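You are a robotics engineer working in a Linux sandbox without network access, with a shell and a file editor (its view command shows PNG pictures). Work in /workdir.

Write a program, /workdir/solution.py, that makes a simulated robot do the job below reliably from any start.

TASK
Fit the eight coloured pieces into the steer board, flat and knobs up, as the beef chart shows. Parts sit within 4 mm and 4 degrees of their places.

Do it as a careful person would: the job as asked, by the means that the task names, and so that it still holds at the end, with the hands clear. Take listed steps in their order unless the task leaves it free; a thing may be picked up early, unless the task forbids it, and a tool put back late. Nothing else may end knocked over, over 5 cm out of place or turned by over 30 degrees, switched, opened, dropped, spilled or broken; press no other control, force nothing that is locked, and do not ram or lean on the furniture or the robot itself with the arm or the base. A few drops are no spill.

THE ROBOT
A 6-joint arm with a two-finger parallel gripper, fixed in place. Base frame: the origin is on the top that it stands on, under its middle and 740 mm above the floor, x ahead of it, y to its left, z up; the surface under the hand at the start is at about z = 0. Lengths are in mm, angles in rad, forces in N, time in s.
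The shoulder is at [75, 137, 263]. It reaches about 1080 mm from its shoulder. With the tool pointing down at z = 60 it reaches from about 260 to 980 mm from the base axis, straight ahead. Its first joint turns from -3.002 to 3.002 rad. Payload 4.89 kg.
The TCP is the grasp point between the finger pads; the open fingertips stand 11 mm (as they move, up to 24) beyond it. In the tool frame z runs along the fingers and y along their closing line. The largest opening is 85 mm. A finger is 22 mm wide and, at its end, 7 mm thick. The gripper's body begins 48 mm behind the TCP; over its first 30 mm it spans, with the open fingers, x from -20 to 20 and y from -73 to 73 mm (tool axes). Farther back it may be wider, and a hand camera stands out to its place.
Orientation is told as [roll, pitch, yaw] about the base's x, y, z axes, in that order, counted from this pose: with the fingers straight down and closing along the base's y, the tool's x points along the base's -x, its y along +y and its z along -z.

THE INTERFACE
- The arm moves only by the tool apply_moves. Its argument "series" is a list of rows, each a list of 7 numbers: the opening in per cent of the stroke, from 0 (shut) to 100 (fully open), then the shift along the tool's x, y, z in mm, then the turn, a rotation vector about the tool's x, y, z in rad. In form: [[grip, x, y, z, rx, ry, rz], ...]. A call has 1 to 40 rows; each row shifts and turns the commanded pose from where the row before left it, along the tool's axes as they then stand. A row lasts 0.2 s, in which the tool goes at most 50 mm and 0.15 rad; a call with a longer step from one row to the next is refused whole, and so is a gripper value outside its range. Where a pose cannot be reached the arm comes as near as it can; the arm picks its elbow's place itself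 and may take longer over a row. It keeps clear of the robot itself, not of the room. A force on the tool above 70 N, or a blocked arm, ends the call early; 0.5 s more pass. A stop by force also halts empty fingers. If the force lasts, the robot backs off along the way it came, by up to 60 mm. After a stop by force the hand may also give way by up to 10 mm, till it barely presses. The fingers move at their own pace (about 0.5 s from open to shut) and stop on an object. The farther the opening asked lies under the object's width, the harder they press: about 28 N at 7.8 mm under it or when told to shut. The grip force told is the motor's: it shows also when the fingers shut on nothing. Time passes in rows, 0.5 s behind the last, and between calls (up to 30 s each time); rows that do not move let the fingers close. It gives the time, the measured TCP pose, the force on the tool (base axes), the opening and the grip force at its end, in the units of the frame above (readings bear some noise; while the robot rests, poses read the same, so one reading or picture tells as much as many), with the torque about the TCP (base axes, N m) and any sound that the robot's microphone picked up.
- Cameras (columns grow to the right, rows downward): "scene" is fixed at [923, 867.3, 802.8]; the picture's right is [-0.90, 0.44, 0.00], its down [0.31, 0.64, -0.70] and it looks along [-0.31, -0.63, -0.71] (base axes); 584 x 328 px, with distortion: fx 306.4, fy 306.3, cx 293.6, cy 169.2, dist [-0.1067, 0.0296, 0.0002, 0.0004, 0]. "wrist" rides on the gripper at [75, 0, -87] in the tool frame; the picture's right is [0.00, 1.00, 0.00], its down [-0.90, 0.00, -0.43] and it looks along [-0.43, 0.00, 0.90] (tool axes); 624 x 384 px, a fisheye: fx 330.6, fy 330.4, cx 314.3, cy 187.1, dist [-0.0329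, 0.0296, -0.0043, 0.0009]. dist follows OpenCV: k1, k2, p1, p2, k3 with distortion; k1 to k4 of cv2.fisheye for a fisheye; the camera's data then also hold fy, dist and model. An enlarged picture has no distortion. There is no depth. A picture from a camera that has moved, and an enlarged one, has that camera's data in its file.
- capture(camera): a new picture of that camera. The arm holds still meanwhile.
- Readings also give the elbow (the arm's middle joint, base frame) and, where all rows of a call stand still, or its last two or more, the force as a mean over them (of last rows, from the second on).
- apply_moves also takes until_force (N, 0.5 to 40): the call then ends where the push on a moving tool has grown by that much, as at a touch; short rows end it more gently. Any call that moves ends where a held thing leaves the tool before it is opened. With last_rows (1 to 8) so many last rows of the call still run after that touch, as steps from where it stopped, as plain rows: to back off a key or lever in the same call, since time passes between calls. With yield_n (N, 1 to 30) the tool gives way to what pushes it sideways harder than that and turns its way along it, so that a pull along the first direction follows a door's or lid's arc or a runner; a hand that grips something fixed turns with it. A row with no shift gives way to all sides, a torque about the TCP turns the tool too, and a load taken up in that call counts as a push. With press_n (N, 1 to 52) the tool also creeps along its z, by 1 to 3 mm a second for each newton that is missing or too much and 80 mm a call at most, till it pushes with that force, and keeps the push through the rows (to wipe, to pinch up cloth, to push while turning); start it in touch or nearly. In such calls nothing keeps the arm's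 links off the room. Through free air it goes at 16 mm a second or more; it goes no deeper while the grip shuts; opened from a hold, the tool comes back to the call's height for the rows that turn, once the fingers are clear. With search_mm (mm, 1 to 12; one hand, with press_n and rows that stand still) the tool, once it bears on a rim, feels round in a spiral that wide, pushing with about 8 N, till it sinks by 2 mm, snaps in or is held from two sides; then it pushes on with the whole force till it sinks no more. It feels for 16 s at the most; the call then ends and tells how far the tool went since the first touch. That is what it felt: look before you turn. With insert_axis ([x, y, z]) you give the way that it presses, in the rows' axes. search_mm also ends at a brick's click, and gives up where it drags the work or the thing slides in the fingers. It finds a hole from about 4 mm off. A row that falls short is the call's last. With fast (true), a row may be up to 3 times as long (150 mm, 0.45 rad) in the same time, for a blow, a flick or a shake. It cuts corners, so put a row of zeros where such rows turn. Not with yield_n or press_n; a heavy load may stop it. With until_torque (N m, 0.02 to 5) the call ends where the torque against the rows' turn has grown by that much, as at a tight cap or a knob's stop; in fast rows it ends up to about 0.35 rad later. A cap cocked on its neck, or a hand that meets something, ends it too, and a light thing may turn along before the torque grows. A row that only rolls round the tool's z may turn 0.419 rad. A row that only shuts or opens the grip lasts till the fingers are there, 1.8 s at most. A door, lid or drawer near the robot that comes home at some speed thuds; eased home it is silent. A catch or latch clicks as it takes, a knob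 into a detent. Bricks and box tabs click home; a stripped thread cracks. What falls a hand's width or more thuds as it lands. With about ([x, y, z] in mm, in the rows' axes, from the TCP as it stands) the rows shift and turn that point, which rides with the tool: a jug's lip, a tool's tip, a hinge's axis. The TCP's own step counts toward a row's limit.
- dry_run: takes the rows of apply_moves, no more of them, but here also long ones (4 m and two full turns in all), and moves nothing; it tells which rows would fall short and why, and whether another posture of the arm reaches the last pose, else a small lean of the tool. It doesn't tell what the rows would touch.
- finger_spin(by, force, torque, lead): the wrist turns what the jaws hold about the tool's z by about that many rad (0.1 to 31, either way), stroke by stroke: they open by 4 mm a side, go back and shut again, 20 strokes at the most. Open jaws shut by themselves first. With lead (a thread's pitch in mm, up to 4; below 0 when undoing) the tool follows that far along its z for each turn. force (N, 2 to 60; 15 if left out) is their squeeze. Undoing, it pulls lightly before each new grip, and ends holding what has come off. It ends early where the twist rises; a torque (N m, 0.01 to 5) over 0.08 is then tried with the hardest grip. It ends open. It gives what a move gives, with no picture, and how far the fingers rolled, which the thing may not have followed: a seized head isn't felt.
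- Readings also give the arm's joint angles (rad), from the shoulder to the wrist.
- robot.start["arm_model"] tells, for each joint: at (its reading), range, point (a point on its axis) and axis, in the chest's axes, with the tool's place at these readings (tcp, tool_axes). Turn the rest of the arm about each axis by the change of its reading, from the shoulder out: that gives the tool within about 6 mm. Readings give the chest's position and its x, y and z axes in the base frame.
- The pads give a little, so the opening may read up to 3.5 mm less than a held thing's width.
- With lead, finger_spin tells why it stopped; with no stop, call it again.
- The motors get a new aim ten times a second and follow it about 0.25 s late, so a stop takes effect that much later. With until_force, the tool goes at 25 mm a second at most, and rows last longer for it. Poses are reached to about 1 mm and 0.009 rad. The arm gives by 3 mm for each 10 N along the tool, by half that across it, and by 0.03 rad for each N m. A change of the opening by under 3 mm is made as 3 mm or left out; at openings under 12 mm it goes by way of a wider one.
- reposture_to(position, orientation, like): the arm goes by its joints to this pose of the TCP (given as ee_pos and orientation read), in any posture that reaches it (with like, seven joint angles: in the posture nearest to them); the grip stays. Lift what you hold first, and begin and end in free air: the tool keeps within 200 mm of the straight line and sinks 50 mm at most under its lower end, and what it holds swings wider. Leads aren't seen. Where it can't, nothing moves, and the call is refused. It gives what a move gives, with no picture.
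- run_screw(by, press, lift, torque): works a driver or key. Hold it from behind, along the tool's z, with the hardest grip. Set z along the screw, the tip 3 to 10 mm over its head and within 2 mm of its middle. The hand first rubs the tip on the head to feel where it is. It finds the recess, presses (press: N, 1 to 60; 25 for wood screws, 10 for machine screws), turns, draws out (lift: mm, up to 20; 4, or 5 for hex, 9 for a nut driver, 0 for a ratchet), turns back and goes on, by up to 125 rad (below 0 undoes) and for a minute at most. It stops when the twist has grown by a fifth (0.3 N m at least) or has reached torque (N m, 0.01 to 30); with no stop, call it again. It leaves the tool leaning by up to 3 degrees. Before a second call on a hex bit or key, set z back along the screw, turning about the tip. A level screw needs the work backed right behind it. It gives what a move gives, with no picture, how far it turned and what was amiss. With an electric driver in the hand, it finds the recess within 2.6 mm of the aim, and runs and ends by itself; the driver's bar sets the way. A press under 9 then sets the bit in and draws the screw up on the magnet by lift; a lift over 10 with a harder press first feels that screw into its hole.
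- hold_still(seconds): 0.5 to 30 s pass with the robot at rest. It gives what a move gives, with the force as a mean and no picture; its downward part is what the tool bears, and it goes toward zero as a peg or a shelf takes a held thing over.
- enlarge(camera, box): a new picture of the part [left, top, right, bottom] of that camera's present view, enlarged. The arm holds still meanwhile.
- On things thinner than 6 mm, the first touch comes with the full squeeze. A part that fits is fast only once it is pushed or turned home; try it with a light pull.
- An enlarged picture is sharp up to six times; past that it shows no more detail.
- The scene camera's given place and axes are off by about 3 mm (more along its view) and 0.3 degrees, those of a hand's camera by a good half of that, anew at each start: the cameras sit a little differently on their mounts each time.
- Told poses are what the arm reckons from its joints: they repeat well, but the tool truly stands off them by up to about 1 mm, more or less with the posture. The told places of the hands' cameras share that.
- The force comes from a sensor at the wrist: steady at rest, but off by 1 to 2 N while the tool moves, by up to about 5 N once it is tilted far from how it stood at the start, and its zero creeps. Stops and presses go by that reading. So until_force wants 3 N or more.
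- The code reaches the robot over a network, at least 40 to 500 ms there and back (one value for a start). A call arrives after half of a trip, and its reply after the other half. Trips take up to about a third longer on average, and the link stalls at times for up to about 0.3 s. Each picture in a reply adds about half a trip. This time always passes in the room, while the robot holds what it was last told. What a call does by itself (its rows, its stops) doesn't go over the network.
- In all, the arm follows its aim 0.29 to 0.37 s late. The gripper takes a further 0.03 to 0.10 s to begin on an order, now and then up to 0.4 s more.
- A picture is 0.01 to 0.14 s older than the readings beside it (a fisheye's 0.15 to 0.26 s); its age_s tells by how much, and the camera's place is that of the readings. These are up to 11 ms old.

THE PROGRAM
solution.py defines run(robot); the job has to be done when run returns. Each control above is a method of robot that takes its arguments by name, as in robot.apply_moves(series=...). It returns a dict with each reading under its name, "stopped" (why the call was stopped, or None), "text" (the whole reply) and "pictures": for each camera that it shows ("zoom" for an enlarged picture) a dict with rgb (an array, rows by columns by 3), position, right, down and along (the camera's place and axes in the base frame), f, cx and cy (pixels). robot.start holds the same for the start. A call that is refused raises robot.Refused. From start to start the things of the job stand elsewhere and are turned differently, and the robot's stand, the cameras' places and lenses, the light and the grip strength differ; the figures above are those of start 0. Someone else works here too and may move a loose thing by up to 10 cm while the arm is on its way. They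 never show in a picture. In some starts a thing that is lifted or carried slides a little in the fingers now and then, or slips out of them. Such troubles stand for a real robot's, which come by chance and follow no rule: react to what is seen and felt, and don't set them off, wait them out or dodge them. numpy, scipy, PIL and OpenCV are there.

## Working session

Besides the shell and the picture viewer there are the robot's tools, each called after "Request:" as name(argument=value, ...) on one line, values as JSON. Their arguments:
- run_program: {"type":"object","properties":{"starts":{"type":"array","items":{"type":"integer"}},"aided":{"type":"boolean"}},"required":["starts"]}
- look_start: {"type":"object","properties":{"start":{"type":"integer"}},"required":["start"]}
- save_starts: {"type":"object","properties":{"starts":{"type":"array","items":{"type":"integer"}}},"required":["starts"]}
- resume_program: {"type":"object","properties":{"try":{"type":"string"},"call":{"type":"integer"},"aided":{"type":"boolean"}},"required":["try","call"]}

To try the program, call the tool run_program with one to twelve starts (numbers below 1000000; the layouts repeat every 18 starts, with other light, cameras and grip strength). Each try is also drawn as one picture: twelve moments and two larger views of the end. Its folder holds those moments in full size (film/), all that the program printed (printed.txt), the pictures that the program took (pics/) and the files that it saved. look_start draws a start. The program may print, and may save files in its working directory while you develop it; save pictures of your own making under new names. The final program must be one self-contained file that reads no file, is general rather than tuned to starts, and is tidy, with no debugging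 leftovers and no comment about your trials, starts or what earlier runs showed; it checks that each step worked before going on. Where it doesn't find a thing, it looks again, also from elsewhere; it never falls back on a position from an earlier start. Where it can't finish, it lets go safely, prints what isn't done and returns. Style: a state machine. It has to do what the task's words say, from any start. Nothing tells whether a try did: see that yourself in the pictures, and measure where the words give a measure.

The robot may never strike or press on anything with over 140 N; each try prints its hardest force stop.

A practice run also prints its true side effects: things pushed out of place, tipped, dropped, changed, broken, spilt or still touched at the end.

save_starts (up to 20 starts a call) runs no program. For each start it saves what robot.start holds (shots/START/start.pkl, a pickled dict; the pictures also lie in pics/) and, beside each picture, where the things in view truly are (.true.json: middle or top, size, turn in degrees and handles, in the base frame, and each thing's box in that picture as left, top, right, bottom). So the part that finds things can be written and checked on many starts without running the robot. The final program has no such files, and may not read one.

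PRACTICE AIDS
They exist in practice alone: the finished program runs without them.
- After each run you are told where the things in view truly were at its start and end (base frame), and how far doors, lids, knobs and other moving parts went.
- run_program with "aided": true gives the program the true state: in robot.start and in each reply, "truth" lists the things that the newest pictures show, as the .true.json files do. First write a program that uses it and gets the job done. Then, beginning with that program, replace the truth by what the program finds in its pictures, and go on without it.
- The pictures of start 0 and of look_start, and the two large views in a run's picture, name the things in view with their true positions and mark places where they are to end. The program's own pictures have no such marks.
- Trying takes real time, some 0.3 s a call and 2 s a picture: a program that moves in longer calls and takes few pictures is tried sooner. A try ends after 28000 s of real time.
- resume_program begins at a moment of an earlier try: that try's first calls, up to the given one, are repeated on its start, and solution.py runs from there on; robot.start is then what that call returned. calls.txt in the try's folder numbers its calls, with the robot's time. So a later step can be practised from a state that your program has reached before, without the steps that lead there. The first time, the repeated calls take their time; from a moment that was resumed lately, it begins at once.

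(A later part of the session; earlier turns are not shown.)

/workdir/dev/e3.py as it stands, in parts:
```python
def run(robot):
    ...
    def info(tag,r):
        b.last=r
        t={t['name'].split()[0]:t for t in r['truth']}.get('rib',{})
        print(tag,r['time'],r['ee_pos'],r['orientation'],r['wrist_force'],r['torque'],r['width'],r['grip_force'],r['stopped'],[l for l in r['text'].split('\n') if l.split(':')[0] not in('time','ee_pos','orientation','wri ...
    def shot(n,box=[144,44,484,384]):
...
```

View /workdir/pics/m.png

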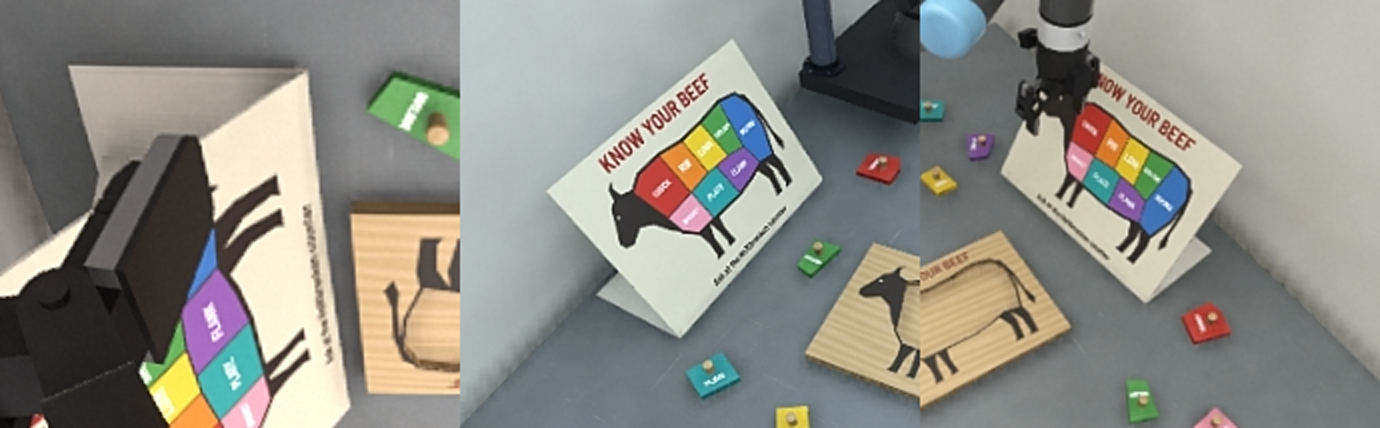

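```bash
cd /workdir; cat > dev/p1.py <<'EOF'
"""Fit the eight knobbed pieces into the steer board, as the beef chart shows them.

Lengths are in mm and angles in rad. A pose is a 4 x 4 matrix in the base frame.
"""
import cv2
import numpy as np
from scipy import ndimage
from scipy.spatial.transform import Rotation

# --------------------------------------------------------------------------- poses

DOWN = np.diag([-1.0, 1.0, -1.0])
UP = np.array([0.0, 0.0, 1.0])


def wrap(angle):
    return (angle + np.pi) % (2 * np.pi) - np.pi


def unit(v):
    return v / (np.linalg.norm(v, axis=-1, keepdims=True) + 1e-12)


def turn(axis, angle):
    """Rotation matrices about a base axis (0, 1 or 2), for one angle or many."""
    c, s = np.cos(angle), np.sin(angle)
    i, j = (axis + 1) % 3, (axis + 2) % 3
    m = np.zeros(np.shape(angle) + (3, 3))
    m[..., axis, axis] = 1
    m[..., i, i], m[..., i, j], m[..., j, i], m[..., j, j] = c, -s, s, c
    return m


def make_pose(position, rotation):
    pose = np.eye(4)
    pose[:3, :3], pose[:3, 3] = rotation, position
    return pose


def flat_pose(x, y, z, yaw=0.0):
    return make_pose([x, y, z], turn(2, yaw))


def shifted(pose, shift):
    return make_pose(pose[:3, 3] + shift, pose[:3, :3])


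def inverse(pose):
    return np.linalg.inv(pose)


def apply(pose, points):
    return points @ pose[:3, :3].T + pose[:3, 3]


def yaw_of(pose):
    return np.arctan2(pose[1, 0] - pose[0, 1], pose[0, 0] + pose[1, 1])


def tilt_of(pose):
    return np.arccos(np.clip(pose[2, 2], -1, 1))


def levelled(pose, z):
    return flat_pose(pose[0, 3], pose[1, 3], z, yaw_of(pose))


def rotation_between(a, b):
    """The rotation vector that leads from pose a to pose b, in the axes of a."""
    return Rotation.from_matrix(a[:3, :3].T @ b[:3, :3]).as_rotvec()


# --------------------------------------------------------------------------- polygons

def at_height(xy, z):
    xy = np.asarray(xy, float)
    return np.concatenate([xy, np.broadcast_to(np.asarray(z, float)[..., None], xy.shape[:-1] + (1,))], -1)


def side_normals(polygon):
    """Outward normals of the sides of an anticlockwise polygon."""
    along = unit(np.roll(polygon, -1, 0) - polygon)
    return np.c_[along[:, 1], -along[:, 0]]


def grown(polygon, by):
    after = side_normals(polygon)
    before = np.roll(after, 1, 0)
    return polygon + by * (after + before) / (1 + (after * before).sum(1))[:, None]


def outline_points(polygon, step, end_gap=0.0):
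    """Points along a polygon's sides, with their outward normals."""
    points, normals = [], []
    for a, b, normal in zip(polygon, np.roll(polygon, -1, 0), side_normals(polygon)):
        length = np.linalg.norm(b - a)
        if length > 2 * end_gap:
            along = np.linspace(end_gap, length - end_gap, int(length / step) + 2)
            points.append(a + along[:, None] * (b - a) / length)
            normals.append(np.tile(normal, (len(along), 1)))
    return np.concatenate(points), np.concatenate(normals)


def depth_in(polygon, points):
    """How far points lie inside a polygon; below zero outside."""
    a, side = polygon, np.roll(polygon, -1, 0) - polygon
    rel = np.asarray(points)[..., None, :2] - a
    t = np.clip((rel * side).sum(-1) / (side * side).sum(-1), 0, 1)
    distance = np.linalg.norm(rel - t[..., None] * side, axis=-1).min(-1)
    spans = (rel[..., 1] < 0) != (rel[..., 1] < side[:, 1])
    left = (side[:, 0] * rel[..., 1] > side[:, 1] * rel[..., 0]) == (side[:, 1] > 0)
    return np.where((spans & left).sum(-1) % 2 == 1, distance, -distance)


def grid_in(polygon, step, margin):
    low, high = polygon.min(0), polygon.max(0)
    grid = np.mgrid[low[0]:high[0]:step, low[1]:high[1]:step].reshape(2, -1).T
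    return grid[depth_in(polygon, grid) > margin]


def rectangle(x0, y0, x1, y1):
    return np.array([(x0, y0), (x1, y0), (x1, y1), (x0, y1)], float)


# --------------------------------------------------------------------------- the puzzle
# The board's frame lies under its middle; x runs to the steer's tail and y to its back.

CORNERS = dict(A=(-105, 64), B=(-80, 78), C=(-35, 80), D=(11, 73), E=(57, 75), F=(108, 81), G=(142, 74),
               H=(156, 46), I=(153, 1), J=(138, -42), K=(108, -36), L=(76, -45), M=(40, -50), N=(-26, -49),
               O=(-62, -48), P=(-82, -28), Q=(-88, 2), R=(-30, 6), S=(16, 10), T=(34, 9.25), U=(64, 8), V=(98, 2))
CUTS = dict(chuck="QRCBA", rib="RSDC", loin="SUED", sirloin="UVFE", round="KJIHGFV", flank="MLKVUT",
            plate="NMTSR", brisket="PONRQ")
HEAD = np.array([(-95.9, 65.9), (-122.2, 74.1), (-126.3, 86.0), (-120.2, 98.1), (-132.3, 90.0), (-136.4, 75.0),
                 (-147.0, 68.7), (-172.0, 23.8), (-169.5, 13.3), (-156.2, 9.4), (-132.5, 21.3), (-112.4, 10.4),
                 (-96.2, -16.0), (-83.4, -28.4)])
LEGS = [np.array(leg) for leg in (
    [(-64.5, -47.9), (-60.1, -73.3), (-60.8, -93.1), (-66.4, -102), (-47.9, -102), (-47.0, -74.1), (-37.9, -49.9)],
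    [(-36.6, -49.9), (-33.2, -71.9), (-31.0, -93.9), (-35.0, -101), (-19.1, -101), (-21.2, -73.7), (-16.9, -49.9)],
    [(92.4, -40.2), (104.1, -67.9), (100.2, -93.9), (95.2, -101), (112.3, -101), (119.3, -63.9), (116.5, -40.2)],
    [(115.5, -40.2), (128.1, -65.7), (128.1, -93.9), (123.2, -102), (141.0, -102), (145.1, -62.0), (141.1, -40.2)])]
TAIL = np.array([(154.5, 52.4), (159.7, 16.8), (161.0, -14.6), (159.1, -36.1), (164.1, -52.0), (172.1, -37.9),
                 (166.0, -15.8), (166.3, 26.0), (158.3, 63.9), (144.4, 73.2)])
BODY = np.array([CORNERS[c] for c in "AQPONMLKJIHGFEDCB"], float)
PLAY = 0.5                      # each piece is this much smaller than its cut, the recess this much larger
RECESS, RIM = grown(BODY, PLAY), grown(BODY, 3.9)
BOARD_OUTLINE = rectangle(-195, -125, 195, 125)
BOARD_TOP, RECESS_FLOOR = 20.0, 10.0
THICKNESS, EDGE_RADIUS, KNOB_TOP, KNOB_RADIUS = 12.0, 0.8, 32.0, 8.0

# The chart's frame lies under the middle of its foot; its face leans back toward +y.
CHART_HALF_WIDTH, CHART_HALF_DEPTH, CHART_HEIGHT, CHART_SLOPE = 210.0, 97.0, 266.0, 1.07
CHART_SCALE, CHART_PRINT_HEIGHT = 1.045, 134.0


def on_chart(xy):
    """Where points of the steer's drawing lie on the chart's face."""
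    z = CHART_PRINT_HEIGHT + CHART_SCALE * xy[:, 1] * np.sin(CHART_SLOPE)
    return np.c_[CHART_SCALE * xy[:, 0], z / np.tan(CHART_SLOPE) - CHART_HALF_DEPTH, z]


class Shape:
    """A piece. Its frame lies on its underside, below the knob, with the board's axes."""

    def __init__(self, name):
        self.name = name
        self.cut = np.array([CORNERS[c] for c in CUTS[name]], float)
        moments = cv2.moments(self.cut.astype(np.float32))
        self.area = moments["m00"]
        self.home = np.array([moments["m10"], moments["m01"]]) / self.area + (0, 6)
        self.outline = grown(self.cut, -PLAY) - self.home
        self.radius = np.linalg.norm(self.outline, axis=1).max()
        self.corners = np.r_[at_height(self.outline, 0), at_height(self.outline, THICKNESS)]
        self.edge, self.normal = outline_points(self.outline, 1.2, 2.0)
        self.face = at_height(grid_in(self.outline, 3.0, 2.0), THICKNESS)
        self.label = at_height(grid_in(rectangle(-10, -23, 10, -14), 1.0, 0), THICKNESS)
        self.knob = at_height(grid_in(rectangle(-4, -4, 4, 4), 1.5, 0), KNOB_TOP)


SHAPES = {name: Shape(name) for name in CUTS}


def print_edges():
    """Points on the edges of the dark steer print, with normals that point from dark to light."""
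    parts = [RIM, HEAD, TAIL] + LEGS
    points, normals = [], []
    for part in parts:
        p, n = outline_points(part, 2.0, 2.0)
        free = np.all([depth_in(other, p + 1.5 * n) < -1 for other in parts if other is not part], 0)
        points.append(p[free])
        normals.append(n[free])
    outer = sum(map(len, points))
    p, n = outline_points(grown(BODY, PLAY + 0.1), 2.0, 2.0)
    return np.concatenate(points + [p]), np.concatenate(normals + [-n]), outer


PRINT_EDGE, PRINT_NORMAL, OUTER_EDGES = print_edges()
EOF
cat > dev/p2.py <<'EOF'


# --------------------------------------------------------------------------- pictures

# Hue (degrees) and saturation ranges, once the camera's colour cast is taken out.
COLOURS = dict(chuck=(-3, 14, 0.42, 1), rib=(14, 29, 0.45, 1), loin=(39, 62, 0.40, 1), sirloin=(85, 145, 0.22, 1),
               plate=(160, 194, 0.27, 1), round=(209, 235, 0.36, 1), flank=(255, 305, 0.19, 1),
               brisket=(-40, -1, 0.17, 0.50), wood=(27, 40, 0.21, 0.50))
# The upper outline of a finger in the hand camera's picture: x/z at shut jaws, its growth per mm of
# opening, and y/z.
FINGER_SKYLINE = np.array([(0.0, 0.0040, 0.07), (0.105, 0.0042, 0.07), (0.14, 0.0044, 0.11), (0.17, 0.0046, 0.24),
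                           (0.26, 0.0052, 0.29), (0.42, 0.0052, 0.31), (0.70, 0.0050, 0.50), (2.0, 0.0, 0.9)])


def colour_cast(rgb):
    """The colour of the grey things in a picture."""
    pixels = rgb[::3, ::3].reshape(-1, 3).astype(float)
    pixels = pixels[(pixels.max(1) > 60) & (pixels.max(1) < 245)]
    tints = pixels / pixels.mean(1, keepdims=True)
    grey = tints[np.ptp(tints, axis=1) < 0.27]
    return np.clip(np.median(grey, 0), 0.92, 1.08) if len(grey) > 200 else np.ones(3)


class View:
    """A picture with its camera. For the hand camera, opening tells where the fingers hide the view."""

    def __init__(self, picture, cast, opening=None):
        self.rgb = (picture["rgb"] / cast).astype(np.float32)
        self.size = np.array(self.rgb.shape[1::-1])
        self.origin = np.array(picture["position"], float)
        self.axes = Rotation.from_matrix([picture[k] for k in ("right", "down", "along")]).as_matrix()
        self.focal = np.array([picture["f"], picture.get("fy", picture["f"])])
        self.centre = np.array([picture["cx"], picture["cy"]])
        self.model, self.dist = picture.get("model"), picture.get("dist")
        self.opening = opening
        self.hsv = cv2.cvtColor(cv2.GaussianBlur(self.rgb, (0, 0), 0.6) / 255, cv2.COLOR_RGB2HSV)
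        self.masks = {}

    def bend(self, r):
        """The lens's distortion, as a factor on the distance r from the picture's centre."""
        k = self.dist
        if self.model == "fisheye":
            t = np.arctan(r) + 1e-9
            return t * (1 + k[0] * t**2 + k[1] * t**4 + k[2] * t**6 + k[3] * t**8) / (r + 1e-9)
        if self.model == "radial":
            r = np.minimum(r, 2.0)
            return 1 + k[0] * r**2 + k[1] * r**4 + k[4] * r**6
        return np.ones_like(r)

    def slopes(self, points):
        local = (points - self.origin) @ self.axes.T
        return local[..., :2] / np.maximum(local[..., 2:], 1e-3)

    def project(self, points):
        xy = self.slopes(points)
        return self.centre + self.focal * xy * self.bend(np.linalg.norm(xy, axis=-1, keepdims=True))

    def ground(self, pixels, z):
        """The points at height z that these pixels show."""
        bent = (np.asarray(pixels, float) - self.centre) / self.focal
        xy = bent
        for _ in range(12 if self.model else 0):
            xy = bent / self.bend(np.linalg.norm(xy, axis=-1, keepdims=True))
        rays = at_height(xy, 1) @ self.axes
        return self.origin + rays * (z - self.origin[2]) / np.minimum(rays[..., 2:], -1e-3)

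    def sees(self, points):
        """Whether points are in the picture and not behind the fingers."""
        pixels = self.project(points)
        seen = ((pixels > 2) & (pixels < self.size - 3)).all(-1)
        if self.opening is not None:
            xy = self.slopes(points)
            x, y = np.abs(xy[..., 0]), xy[..., 1]
            across = FINGER_SKYLINE[:, 0] + FINGER_SKYLINE[:, 1] * self.opening
            between = (x < across[0] - 0.022) & (y < 0.6)
            seen &= between | (y < np.interp(x, across, FINGER_SKYLINE[:, 2]) - 0.02)
        return seen

    def mask(self, colour):
        if colour not in self.masks:
            hue, saturation, value = np.moveaxis(self.hsv, -1, 0)
            low, high, least, most = COLOURS[colour]
            self.masks[colour] = (((hue - low) % 360 < high - low) & (saturation > least) & (saturation <= most)
                                  & (value > 0.16))
        return self.masks[colour]

    def pick(self, image, points):
        """The values of an image at the pixels that show these points."""
        pixels = np.clip(np.round(self.project(points)), 0, self.size - 1).astype(int)
        return image[pixels[..., 1], pixels[..., 0]]

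    def share(self, colour, points):
        """The share of the points that is seen to have this colour."""
        return (self.pick(self.mask(colour), points) & self.sees(points)).mean(-1)

    def sample(self, pixels):
        return np.stack([ndimage.map_coordinates(self.rgb[..., c], [pixels[..., 1], pixels[..., 0]], order=1,
                                                 mode="nearest") for c in range(3)], -1)

    def blobs(self, colour):
        """The patches of a colour, as arrays of pixels."""
        count, labels, stats, _ = cv2.connectedComponentsWithStats(self.mask(colour).astype(np.uint8))
        largest = 1 + np.argsort(-stats[1:, cv2.CC_STAT_AREA])[:12]
        return [np.argwhere(labels == i)[:, ::-1] for i in largest if stats[i, cv2.CC_STAT_AREA] >= 8]


# --------------------------------------------------------------------------- fitting models to edges

STEP = 0.5      # pixels between the samples across an edge


def chroma(rgb):
    return rgb / (rgb.sum(-1, keepdims=True) + 20)


def steepest(signal, reach):
    """For each profile, the index of its steepest rise, nearer ones first."""
    slope = ndimage.gaussian_filter1d(signal, 2.0, axis=1, order=1)
    offset = (np.arange(signal.shape[1]) - signal.shape[1] // 2) * STEP / reach
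    return np.argmax(np.where(np.abs(offset) <= 1, slope * (1 - 0.5 * offset**2), -1e9), 1)


def settle(profiles, index):
    """The place of each edge to a part of a sample, and the colours inside and outside of it."""
    window = np.take_along_axis(profiles, (index[:, None] + np.arange(-5, 6))[..., None], 1)
    inner, outer = window[:, :2].mean(1), window[:, -2:].mean(1)
    step = outer - inner
    blend = ((window[:, 2:-2] - inner[:, None]) * step[:, None]).sum(-1) / ((step**2).sum(-1)[:, None] + 1e-6)
    return index + 3.5 - np.clip(blend, 0, 1).sum(1), inner, outer


class PrintModel:
    """The dark steer on the board's top; hidden(points) tells which points other things cover."""

    def __init__(self, hidden=None):
        self.hidden = hidden

    def edges(self, view, pose):
        points, normals = at_height(PRINT_EDGE, BOARD_TOP), at_height(PRINT_NORMAL, 0)
        if self.hidden is None:
            return points, normals
        free = ~(self.hidden(apply(pose, points)) | self.hidden(apply(pose, points + normals)))
        return points[free], normals[free]

    def locate(self, profiles, reach):
        place, inner, outer = settle(profiles, steepest(profiles.mean(-1), reach))
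        return place, (outer.mean(-1) > 1.25 * inner.mean(-1) + 5) & (outer[:, 0] > outer[:, 2])


class ChartModel(PrintModel):
    def edges(self, view, pose):
        points, normals = PRINT_EDGE[:OUTER_EDGES], PRINT_NORMAL[:OUTER_EDGES]
        return on_chart(points), on_chart(points + normals) - on_chart(points)


class PieceModel:
    """A piece's silhouette; of a sunk piece, only the edges of its top."""

    def __init__(self, view, shape, pose, sunk=False, hidden=None):
        self.shape, self.sunk, self.hidden = shape, sunk, hidden
        face = apply(pose, shape.face)
        good = view.pick(view.mask(shape.name), face) & view.sees(face)
        self.colour = np.median(view.pick(view.rgb, face[good] if good.any() else face), 0)

    def edges(self, view, pose):
        eye = apply(inverse(pose), view.origin)
        normals = at_height(self.shape.normal, 0)
        sight = eye - at_height(self.shape.edge, THICKNESS / 2)
        lean = np.arctan2((sight * normals).sum(1), sight[:, 2])
        near = lean > 0
        out, up = EDGE_RADIUS * (np.cos(lean) - 1), EDGE_RADIUS * (1 - np.abs(np.sin(lean)))
        points = at_height(self.shape.edge, np.where(near, up, THICKNESS - up)) + out[:, None] * normals
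        if self.sunk:
            points[near] = (at_height(self.shape.edge, THICKNESS - 0.3 * EDGE_RADIUS)
                            - 0.3 * EDGE_RADIUS * normals)[near]
        free = ~hidden_by_knob(eye, points)
        if self.hidden is not None:
            free &= ~self.hidden(apply(pose, points + normals))
        return points[free], normals[free]

    def locate(self, profiles, reach):
        tint, own = chroma(profiles), chroma(self.colour)
        if self.sunk:
            signal = np.minimum(np.linalg.norm(profiles - self.colour, axis=-1), 70)
        else:
            away = unit(tint[:, -6:].mean(1) - own)
            signal = ((tint - own) * away[:, None]).sum(-1)
        place, inner, outer = settle(profiles, steepest(signal, reach))
        hue = unit(own - own.mean())
        inside = chroma(inner) - chroma(inner).mean(-1, keepdims=True)
        good = (unit(inside) @ hue > 0.9) & (inside @ hue > 0.4 * (own @ hue))
        return place, good & (np.linalg.norm(outer - inner, axis=-1) > 14)


def hidden_by_knob(eye, points):
    """Whether a piece's knob stands between the eye and points; all in the piece's frame."""
    heights = np.linspace(THICKNESS, KNOB_TOP, 5)[:, None, None]
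    passes = points + (eye - points) * (heights - points[:, 2:]) / (eye[2] - points[:, 2:])
    return (np.linalg.norm(passes[..., :2], axis=-1) < KNOB_RADIUS + 1.5).any(0)


def hidden_by(view, pieces):
    """A test for points that these pieces (pairs of shape and pose) cover in a view."""
    cover = np.zeros(view.rgb.shape[:2], np.uint8)
    knob = rectangle(-KNOB_RADIUS, -KNOB_RADIUS, KNOB_RADIUS, KNOB_RADIUS)
    for shape, pose, lowest in pieces:
        body = grown(shape.outline, 0.7)
        for solid in (np.r_[at_height(body, lowest), at_height(body, THICKNESS)],
                      np.r_[at_height(knob, THICKNESS), at_height(knob, KNOB_TOP)]):
            pixels = np.clip(view.project(apply(pose, solid)), -1e4, 1e4).round().astype(np.int32)
            cv2.fillConvexPoly(cover, cv2.convexHull(pixels), 1)
    return lambda points: view.pick(cover, points) > 0


class Fit:
    """A fitted pose, with the share and number of the visible edge points that agree with it."""

    def __init__(self, pose, share=0.0, count=0, spread=None):
        self.pose, self.share, self.count = pose, share, count
        self.spread = np.full(6, np.inf) if spread is None else spread


def fit_edges(view, model, pose, sigma, reaches, axes=np.eye(3)):
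    """Moves a pose till the model's edges lie on the picture's.

    sigma says how far the pose may be off along and about the given axes; reaches are the distances
    (mm) over which edges are looked for, round by round.
    """
    start, moved, sigma = pose, np.zeros(6), np.asarray(sigma, float)

    def posed(m):
        return make_pose(start[:3, 3] + axes @ m[:3], Rotation.from_rotvec(axes @ m[3:]).as_matrix() @ start[:3, :3])

    for reach in reaches:
        points, normals = model.edges(view, pose)
        seen = view.sees(apply(pose, points + normals)) & view.sees(apply(pose, points - normals))
        points, normals = points[seen], normals[seen]
        if len(points) < 12:
            return Fit(pose)
        pixels = view.project(apply(pose, points))
        outward = view.project(apply(pose, points + normals)) - pixels
        along = unit(view.project(apply(pose, points + np.cross(UP, normals))) - pixels)
        across = unit(outward - along * (outward * along).sum(1, keepdims=True))
        reach = max(reach * np.median((outward * across).sum(1)), 2.0)
        half = int(reach / STEP) + 7
        offsets = np.arange(-half, half + 1) * STEP
        place, good = model.locate(view.sample(pixels[:, None] + offsets[:, None] * across[:, None]), reach)
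        found = pixels + ((place - half) * STEP)[:, None] * across

        def misses(m):
            return ((view.project(apply(posed(m), points)) - found) * across).sum(1)

        for tolerance in np.maximum(reach * np.array([0.6, 0.3, 0.2, 0.15]), 0.4):
            miss = misses(moved)
            small = np.array([1e-2] * 3 + [1e-4] * 3)
            slopes = np.stack([misses(moved + d) - miss for d in np.diag(small)], 1) / small
            weight = good / (1 + (miss / tolerance)**2)**2 / (2 * tolerance)**2
            normal = slopes.T @ (weight[:, None] * slopes) + np.diag(sigma**-2)
            moved = moved - np.linalg.solve(normal, slopes.T @ (weight * miss) + moved / sigma**2)
        pose = posed(moved)
    agree = good & (np.abs(misses(moved)) < 1.0)
    return Fit(pose, agree.mean(), agree.sum(), np.sqrt(np.diag(np.linalg.inv(normal))))


# --------------------------------------------------------------------------- finding things

REACH = 1180.0      # nothing of the job lies farther from the base


def board_template(step):
    """What the board looks like from above: +1 on wood, below 0 on the print and round the board."""
    half = int(250 / step)
    grid = np.stack(np.meshgrid(*[np.arange(-half, half + 1) * step] * 2), -1)
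    depth = depth_in(BOARD_OUTLINE, grid)
    template = np.where(depth > 0, 1.0, np.where(depth > -22, -1.5, 0.0))
    for part in [HEAD, TAIL] + LEGS:
        template[depth_in(part, grid) > 0] = -4
    template[depth_in(RIM, grid) > 0] = 0
    return template.astype(np.float32)


def find_board(view):
    """Looks for the board all over a picture."""
    step = 5.0
    axis = np.arange(-REACH, REACH, step)
    grid = at_height(np.stack(np.meshgrid(axis, axis), -1), BOARD_TOP)
    wood = view.pick(view.mask("wood"), grid)
    plan = (np.where(wood, 1.0, -0.6) * view.sees(grid)).astype(np.float32)
    wood = cv2.blur((plan > 0).astype(np.float32), (21, 21)) > 0.45
    wood &= np.linalg.norm(grid[..., :2], axis=-1) < REACH - 150
    if not wood.any():
        return None
    template = board_template(step)
    half = len(template) // 2
    low, high = np.argwhere(wood).min(0) - 30, np.argwhere(wood).max(0) + 31
    low, high = np.maximum(low, 0), np.minimum(high, len(axis))
    plan = np.pad(plan, half)[low[0]:high[0] + 2 * half, low[1]:high[1] + 2 * half]
    guesses = []
    for degrees in range(0, 360, 4):
        turned = cv2.warpAffine(template, cv2.getRotationMatrix2D((half, half), -degrees, 1), template.shape)
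        _, score, _, (column, row) = cv2.minMaxLoc(cv2.matchTemplate(plan, turned, cv2.TM_CCORR))
        guesses.append((score, flat_pose(axis[low[1] + column], axis[low[0] + row], 0, np.radians(degrees))))
    peaks = [g for i, g in enumerate(guesses) if g[0] >= max(guesses[i - 1][0], guesses[(i + 1) % len(guesses)][0])]
    fits = [fit_edges(view, PrintModel(), pose, [10, 10, 1, 0.003, 0.003, 0.05], [8, 5, 3, 2])
            for _, pose in sorted(peaks, key=lambda g: -g[0])[:3]]
    best = max(fits, key=lambda fit: fit.count)
    return best.pose if best.share > 0.3 and best.count > 150 else None


def find_chart(view):
    """Looks for the chart by its coloured cuts, each of which has to show at its place in the drawing."""
    cuts = {name: on_chart(grid_in(shape.cut, 11, 3)) for name, shape in SHAPES.items()}
    yaws = np.radians(np.arange(0, 360, 3))
    turns = turn(2, yaws)
    best, pose = 0, None
    for name, points in cuts.items():
        middle = points.mean(0)
        for blob in view.blobs(name)[:3]:
            places = view.ground(blob.mean(0), middle[2]) - turns @ middle
            score = sum(view.share(other, p @ turns.transpose(0, 2, 1) + places[:, None]) for other, p in cuts.items())
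            if score.max() > best:
                best, pose = score.max(), flat_pose(*places[score.argmax()], yaws[score.argmax()])
    if best < 2.2:
        return None
    fit = fit_edges(view, ChartModel(), pose, [15, 15, 1, 0.003, 0.003, 0.1], [12, 8, 5, 3])
    return levelled(fit.pose, 0) if fit.count > 60 else None


def behind_chart(view, chart, points):
    """Whether the chart's face, or its margin, lies between the camera and points."""
    eye, local = apply(inverse(chart), view.origin), apply(inverse(chart), points)
    normal = np.array([0, -np.sin(CHART_SLOPE), np.cos(CHART_SLOPE)])
    foot = np.array([0, -CHART_HALF_DEPTH, 0])
    t = ((foot - eye) @ normal) / ((local - eye) @ normal)
    hit = eye + t[..., None] * (local - eye)
    return (t > 0) & (np.abs(hit[..., 0]) < CHART_HALF_WIDTH) & (hit[..., 2] > 30) & (hit[..., 2] < CHART_HEIGHT)


def spot_piece(view, shape, chart):
    """Places where a patch of a piece's colour and size shows, likeliest first."""
    spots = []
    for blob in view.blobs(shape.name):
        place = view.ground(blob.mean(0), THICKNESS / 2)
        if np.linalg.norm(place[:2]) > REACH or (chart is not None and behind_chart(view, chart, place)):
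            continue
        corners = view.ground(blob.mean(0) + np.array([(0, 0), (1, 0), (0, 1)]), THICKNESS / 2)
        size = len(blob) * abs(np.cross(corners[1] - corners[0], corners[2] - corners[0])[2]) / shape.area
        extent = np.linalg.norm(view.ground(blob, THICKNESS / 2) - place, axis=1).max()
        if 0.12 < size < 2.2 and extent < shape.radius + 35:
            spots.append((abs(np.log(size)), place))
    return [place for _, place in sorted(spots, key=lambda spot: spot[0])]


def markings(view, shape, pose):
    """How well a piece's knob and label show where a pose puts them, from 0 to 1."""
    knob, label = apply(pose, shape.knob), apply(pose, shape.label)
    face = np.median(view.pick(view.hsv[..., 1], apply(pose, shape.face)))
    lettered = ((view.pick(view.hsv[..., 1], label) < 0.6 * face) & view.sees(label)).mean()
    return 0.5 * (1 - view.share(shape.name, knob)) + 0.5 * min(lettered / 0.15, 1)


def measure_piece(view, shape, place, z=0.0, sunk=False):
    """The pose of a piece that lies near a place, whichever way it is turned; None if it isn't there."""
    patches = [blob for blob in view.blobs(shape.name)
               if np.linalg.norm(view.ground(blob.mean(0), z + THICKNESS)[:2] - place[:2]) < shape.radius]
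    if not patches:
        return None
    pixels = np.concatenate([blob for blob in patches if len(blob) > 0.1 * len(patches[0])])
    ways = turn(2, np.linspace(0, 2 * np.pi, 36, endpoint=False))[:, :2, 0]
    hull = cv2.convexHull(pixels.astype(np.int32))[:, 0]
    extents = (view.ground(hull, z + THICKNESS)[:, :2] @ ways.T).max(0)
    corners = shape.corners[len(shape.outline):] if sunk else shape.corners
    guesses = []
    for yaw in np.radians(np.arange(0, 360, 4)):
        pose = flat_pose(place[0], place[1], z, yaw)
        for _ in range(2):
            points = apply(pose, corners)
            flat = view.origin + (points - view.origin) * ((z + THICKNESS - view.origin[2])
                                                           / (points[:, 2:] - view.origin[2]))
            gap = extents - (flat[:, :2] @ ways.T).max(0)
            shift = 2 * gap @ ways / len(ways)
            pose = shifted(pose, [*shift, 0])
        guesses.append((np.abs(gap - ways @ shift).mean(), pose))
    peaks = [g for i, g in enumerate(guesses) if g[0] <= min(guesses[i - 1][0], guesses[(i + 1) % len(guesses)][0])]
    fits = [fit_edges(view, PieceModel(view, shape, pose, sunk), pose, [5, 5, 2, 0.005, 0.005, 0.1], [5, 3, 1.5, 1])
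            for _, pose in sorted(peaks, key=lambda g: g[0])[:4]]
    return max(fits, key=lambda fit: fit.share + markings(view, shape, fit.pose))
EOF
cat > dev/t_scene.py <<'EOF'
exec(open('dev/p1.py').read()+open('dev/p2.py').read())
import pickle,json,time,sys
out={}
for s in (map(int,sys.argv[1:]) if sys.argv[1:] else range(18)):
    d=pickle.load(open(f'shots/{s}/start.pkl','rb')); p=d['pictures']['scene']
    T={t['name'].split()[0]:t for t in json.load(open(f'shots/{s}/pics/000_scene.true.json'))['things']}
    v=View(p,colour_cast(p['rgb'])); t0=time.time()
    b=find_board(v); t1=time.time(); c=find_chart(v); t2=time.time()
    def e(P,n):
        if P is None: return 'NONE'
        if n not in T: return f'at {P[:2,3].round()} {np.degrees(yaw_of(P)):.0f}'
        return f"{np.round(P[:2,3]-T[n]['centre'][:2])} {np.degrees(wrap(yaw_of(P)-np.radians(T[n]['yaw']))):.1f}"
    sp={n:spot_piece(v,sh,c) for n,sh in SHAPES.items()}
    print(s,'board',e(b,'steer'),'chart',e(c,'beef'),f'{t1-t0:.1f} {t2-t1:.1f}',{n[:3]:[int(np.linalg.norm(x[:2]-T[n]['centre'][:2])) for x in sp[n]] for n in sp})
    out[s]=(T,b,c)
if not sys.argv[1:]: pickle.dump(out,open('dev/layouts.pkl','wb'))
EOF
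python3 dev/t_scene.py
```

```text
0 board [2. 1.] -0.5 chart [ 3. -3.] -0.4 0.4 0.2 {'chu': [9], 'rib': [5, 929], 'loi': [5, 1629], 'sir': [6], 'rou': [5, 1624, 1621], 'fla': [8], 'pla': [4], 'bri': [3]}
1 board [ 7. -4.] 0.1 chart at [ 787. -121.] -140 0.4 0.2 {'chu': [5], 'rib': [9], 'loi': [4], 'sir': [7], 'rou': [4], 'fla': [6], 'pla': [6], 'bri': [8]}
2 board [1. 1.] -0.0 chart [2. 4.] -0.2 0.3 0.2 {'chu': [4], 'rib': [1, 399], 'loi': [1], 'sir': [1], 'rou': [2], 'fla': [2], 'pla': [4], 'bri': [3]}
3 board NONE chart [ 13. -14.] -0.1 0.4 0.2 {'chu': [8], 'rib': [14, 970, 221, 259, 331], 'loi': [8, 1723], 'sir': [8], 'rou': [9], 'fla': [7], 'pla': [9], 'bri': [15]}
4 board [-4.  2.] 0.1 chart at [ -76. -581.] 90 0.4 0.2 {'chu': [5], 'rib': [2, 976], 'loi': [4], 'sir': [3], 'rou': [1], 'fla': [4], 'pla': [2], 'bri': [6]}
5 board [ 5. -6.] 0.3 chart [  8. -15.] 0.2 0.4 0.2 {'chu': [8], 'rib': [10], 'loi': [7], 'sir': [8], 'rou': [5, 2189, 2184], 'fla': [4], 'pla': [6], 'bri': [8]}
6 board [-4. -6.] 0.3 chart [ -5. -13.] 1.3 0.4 0.2 {'chu': [8], 'rib': [9, 314, 419, 360], 'loi': [4], 'sir': [10], 'rou': [1], 'fla': [4], 'pla': [2], 'bri': [5]}
7 board [7. 0.] -0.8 chart at [ 606. -602.] 180 0.5 0.2 {'chu': [12], 'rib': [1049, 10, 297, 302], 'loi': [6, 1738], 'sir': [11], 'rou': [8, 2085, 1689], 'fla': [12], 'pla': [6], 'bri': [16]}
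8 board [-0.  2.] 0.1 chart [ 2. -2.] 0.1 0.4 0.2 {'chu': [7], 'rib': [5, 916, 435, 385, 313], 'loi': [3], 'sir': [5], 'rou': [5, 1786], 'fla': [7], 'pla': [4], 'bri': [4]}
9 board [5. 2.] 0.5 chart [ 6. -3.] -0.5 0.4 0.2 {'chu': [8], 'rib': [975, 8, 280, 230, 357], 'loi': [6], 'sir': [8], 'rou': [7, 1617], 'fla': [3], 'pla': [7], 'bri': [7]}
10 board NONE chart [-10. -11.] 0.2 0.3 0.2 {'chu': [11], 'rib': [986, 11, 128], 'loi': [7, 1639], 'sir': [12, 39], 'rou': [6, 1667], 'fla': [9], 'pla': [7], 'bri': [13]}
11 board NONE chart [-14. -15.] 1.0 0.4 0.2 {'chu': [15], 'rib': [15, 1001], 'loi': [8], 'sir': [7], 'rou': [8], 'fla': [5], 'pla': [7], 'bri': [8]}
12 board [-6. -5.] -0.2 chart [-5. -2.] 0.3 0.3 0.2 {'chu': [8], 'rib': [7, 1544], 'loi': [6], 'sir': [8], 'rou': [7], 'fla': [6], 'pla': [7], 'bri': [8]}
13 board [ 7. -5.] 0.2 chart at [ 742. -206.] -136 0.3 0.1 {'chu': [6], 'rib': [9, 757], 'loi': [6], 'sir': [11], 'rou': [7, 1837], 'fla': [2], 'pla': [8], 'bri': [12]}
14 board [ 2. -4.] -0.5 chart [ 5. -7.] 0.2 0.3 0.1 {'chu': [4], 'rib': [1102, 3], 'loi': [2, 1735], 'sir': [4], 'rou': [0, 1716], 'fla': [4], 'pla': [1], 'bri': [3]}
15 board [-8. -5.] -0.1 chart [-6. -4.] -0.3 0.2 0.1 {'chu': [11], 'rib': [7, 244, 296], 'loi': [], 'sir': [8], 'rou': [39], 'fla': [13], 'pla': [13], 'bri': [12]}
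16 board [ 1. -0.] 0.1 chart [1. 1.] -0.1 0.4 0.2 {'chu': [7], 'rib': [1, 80, 111, 88], 'loi': [4], 'sir': [5], 'rou': [7, 1692, 1745], 'fla': [3], 'pla': [4], 'bri': [1]}
17 board [ 3. -1.] -0.2 chart at [609. 270.] -47 0.3 0.2 {'chu': [5], 'rib': [3, 1508, 313, 374, 264], 'loi': [2], 'sir': [2], 'rou': [39], 'fla': [4], 'pla': [6], 'bri': [7]}
```

```bash
cd /workdir; cat > dev/t.py <<'EOF'
exec(open('dev/p1.py').read()+open('dev/p2.py').read())
import pickle
LY=pickle.load(open('dev/layouts.pkl','rb'))
ims=[]
for s in range(18):
    T,b,c=LY[s]
    if 'beef' in T: c=flat_pose(*T['beef']['centre'][:2],0,np.radians(T['beef']['yaw']))
    d=pickle.load(open(f'shots/{s}/start.pkl','rb')); p=d['pictures']['scene']; v=View(p,np.ones(3))
    st=4.5
    g=at_height(np.stack(np.meshgrid(np.arange(-900,900,st),np.arange(400,-800,-st)),-1),0)
    P=apply(c,g); im=(v.pick(v.rgb,P)*v.sees(P)[...,None]).astype(np.uint8)[:,:,::-1].copy()
    px=lambda q:(int((q[0]+900)/st),int((400-q[1])/st))
    cv2.rectangle(im,px((-210,97)),px((210,-97)),(0,0,255),1)
    for y in(150,250): cv2.line(im,px((-900,y)),px((-700,y)),(0,255,0),1);cv2.line(im,px((900,y)),px((700,y)),(0,255,0),1)
    o=apply(inverse(c),np.array([60.,0,0])); cv2.circle(im,px(o),4,(0,255,255),-1); cv2.circle(im,px(o),int(920/st),(0,255,255),1)
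    cv2.putText(im,str(s),(5,255),0,0.7,(0,0,255),2)
    ims.append(im)
    print(s,o.round()[:2],max(apply(inverse(c),np.array(t['centre']))[1].round() for n,t in T.items() if n!='beef'),end='; ')
cv2.imwrite('pics/m.png',np.vstack([np.hstack(ims[i*4:i*4+4]) for i in range(4)]))
EOF
python3 dev/t.py
```

```text
0 [ 522. -614.] -82.0; 1 [ 481. -558.] -161.0; 2 [-554. -147.] -51.0; 3 [ 386. -623.] -118.0; 4 [ 581. -136.] -190.0; 5 [ 526. -538.] -118.0; 6 [ 518. -515.] -137.0; 7 [ 550. -598.] -5.0; 8 [ 461. -574.] 6.0; 9 [ 436. -606.] -146.0; 10 [ 287. -617.] -143.0; 11 [ 431. -674.] -99.0; 12 [-430. -468.] -41.0; 13 [ 351. -620.] -91.0; 14 [ 403. -550.] -139.0; 15 [-297. -578.] -92.0; 16 [ 376. -649.] -107.0; 17 [-182. -584.] 32.0; 
```

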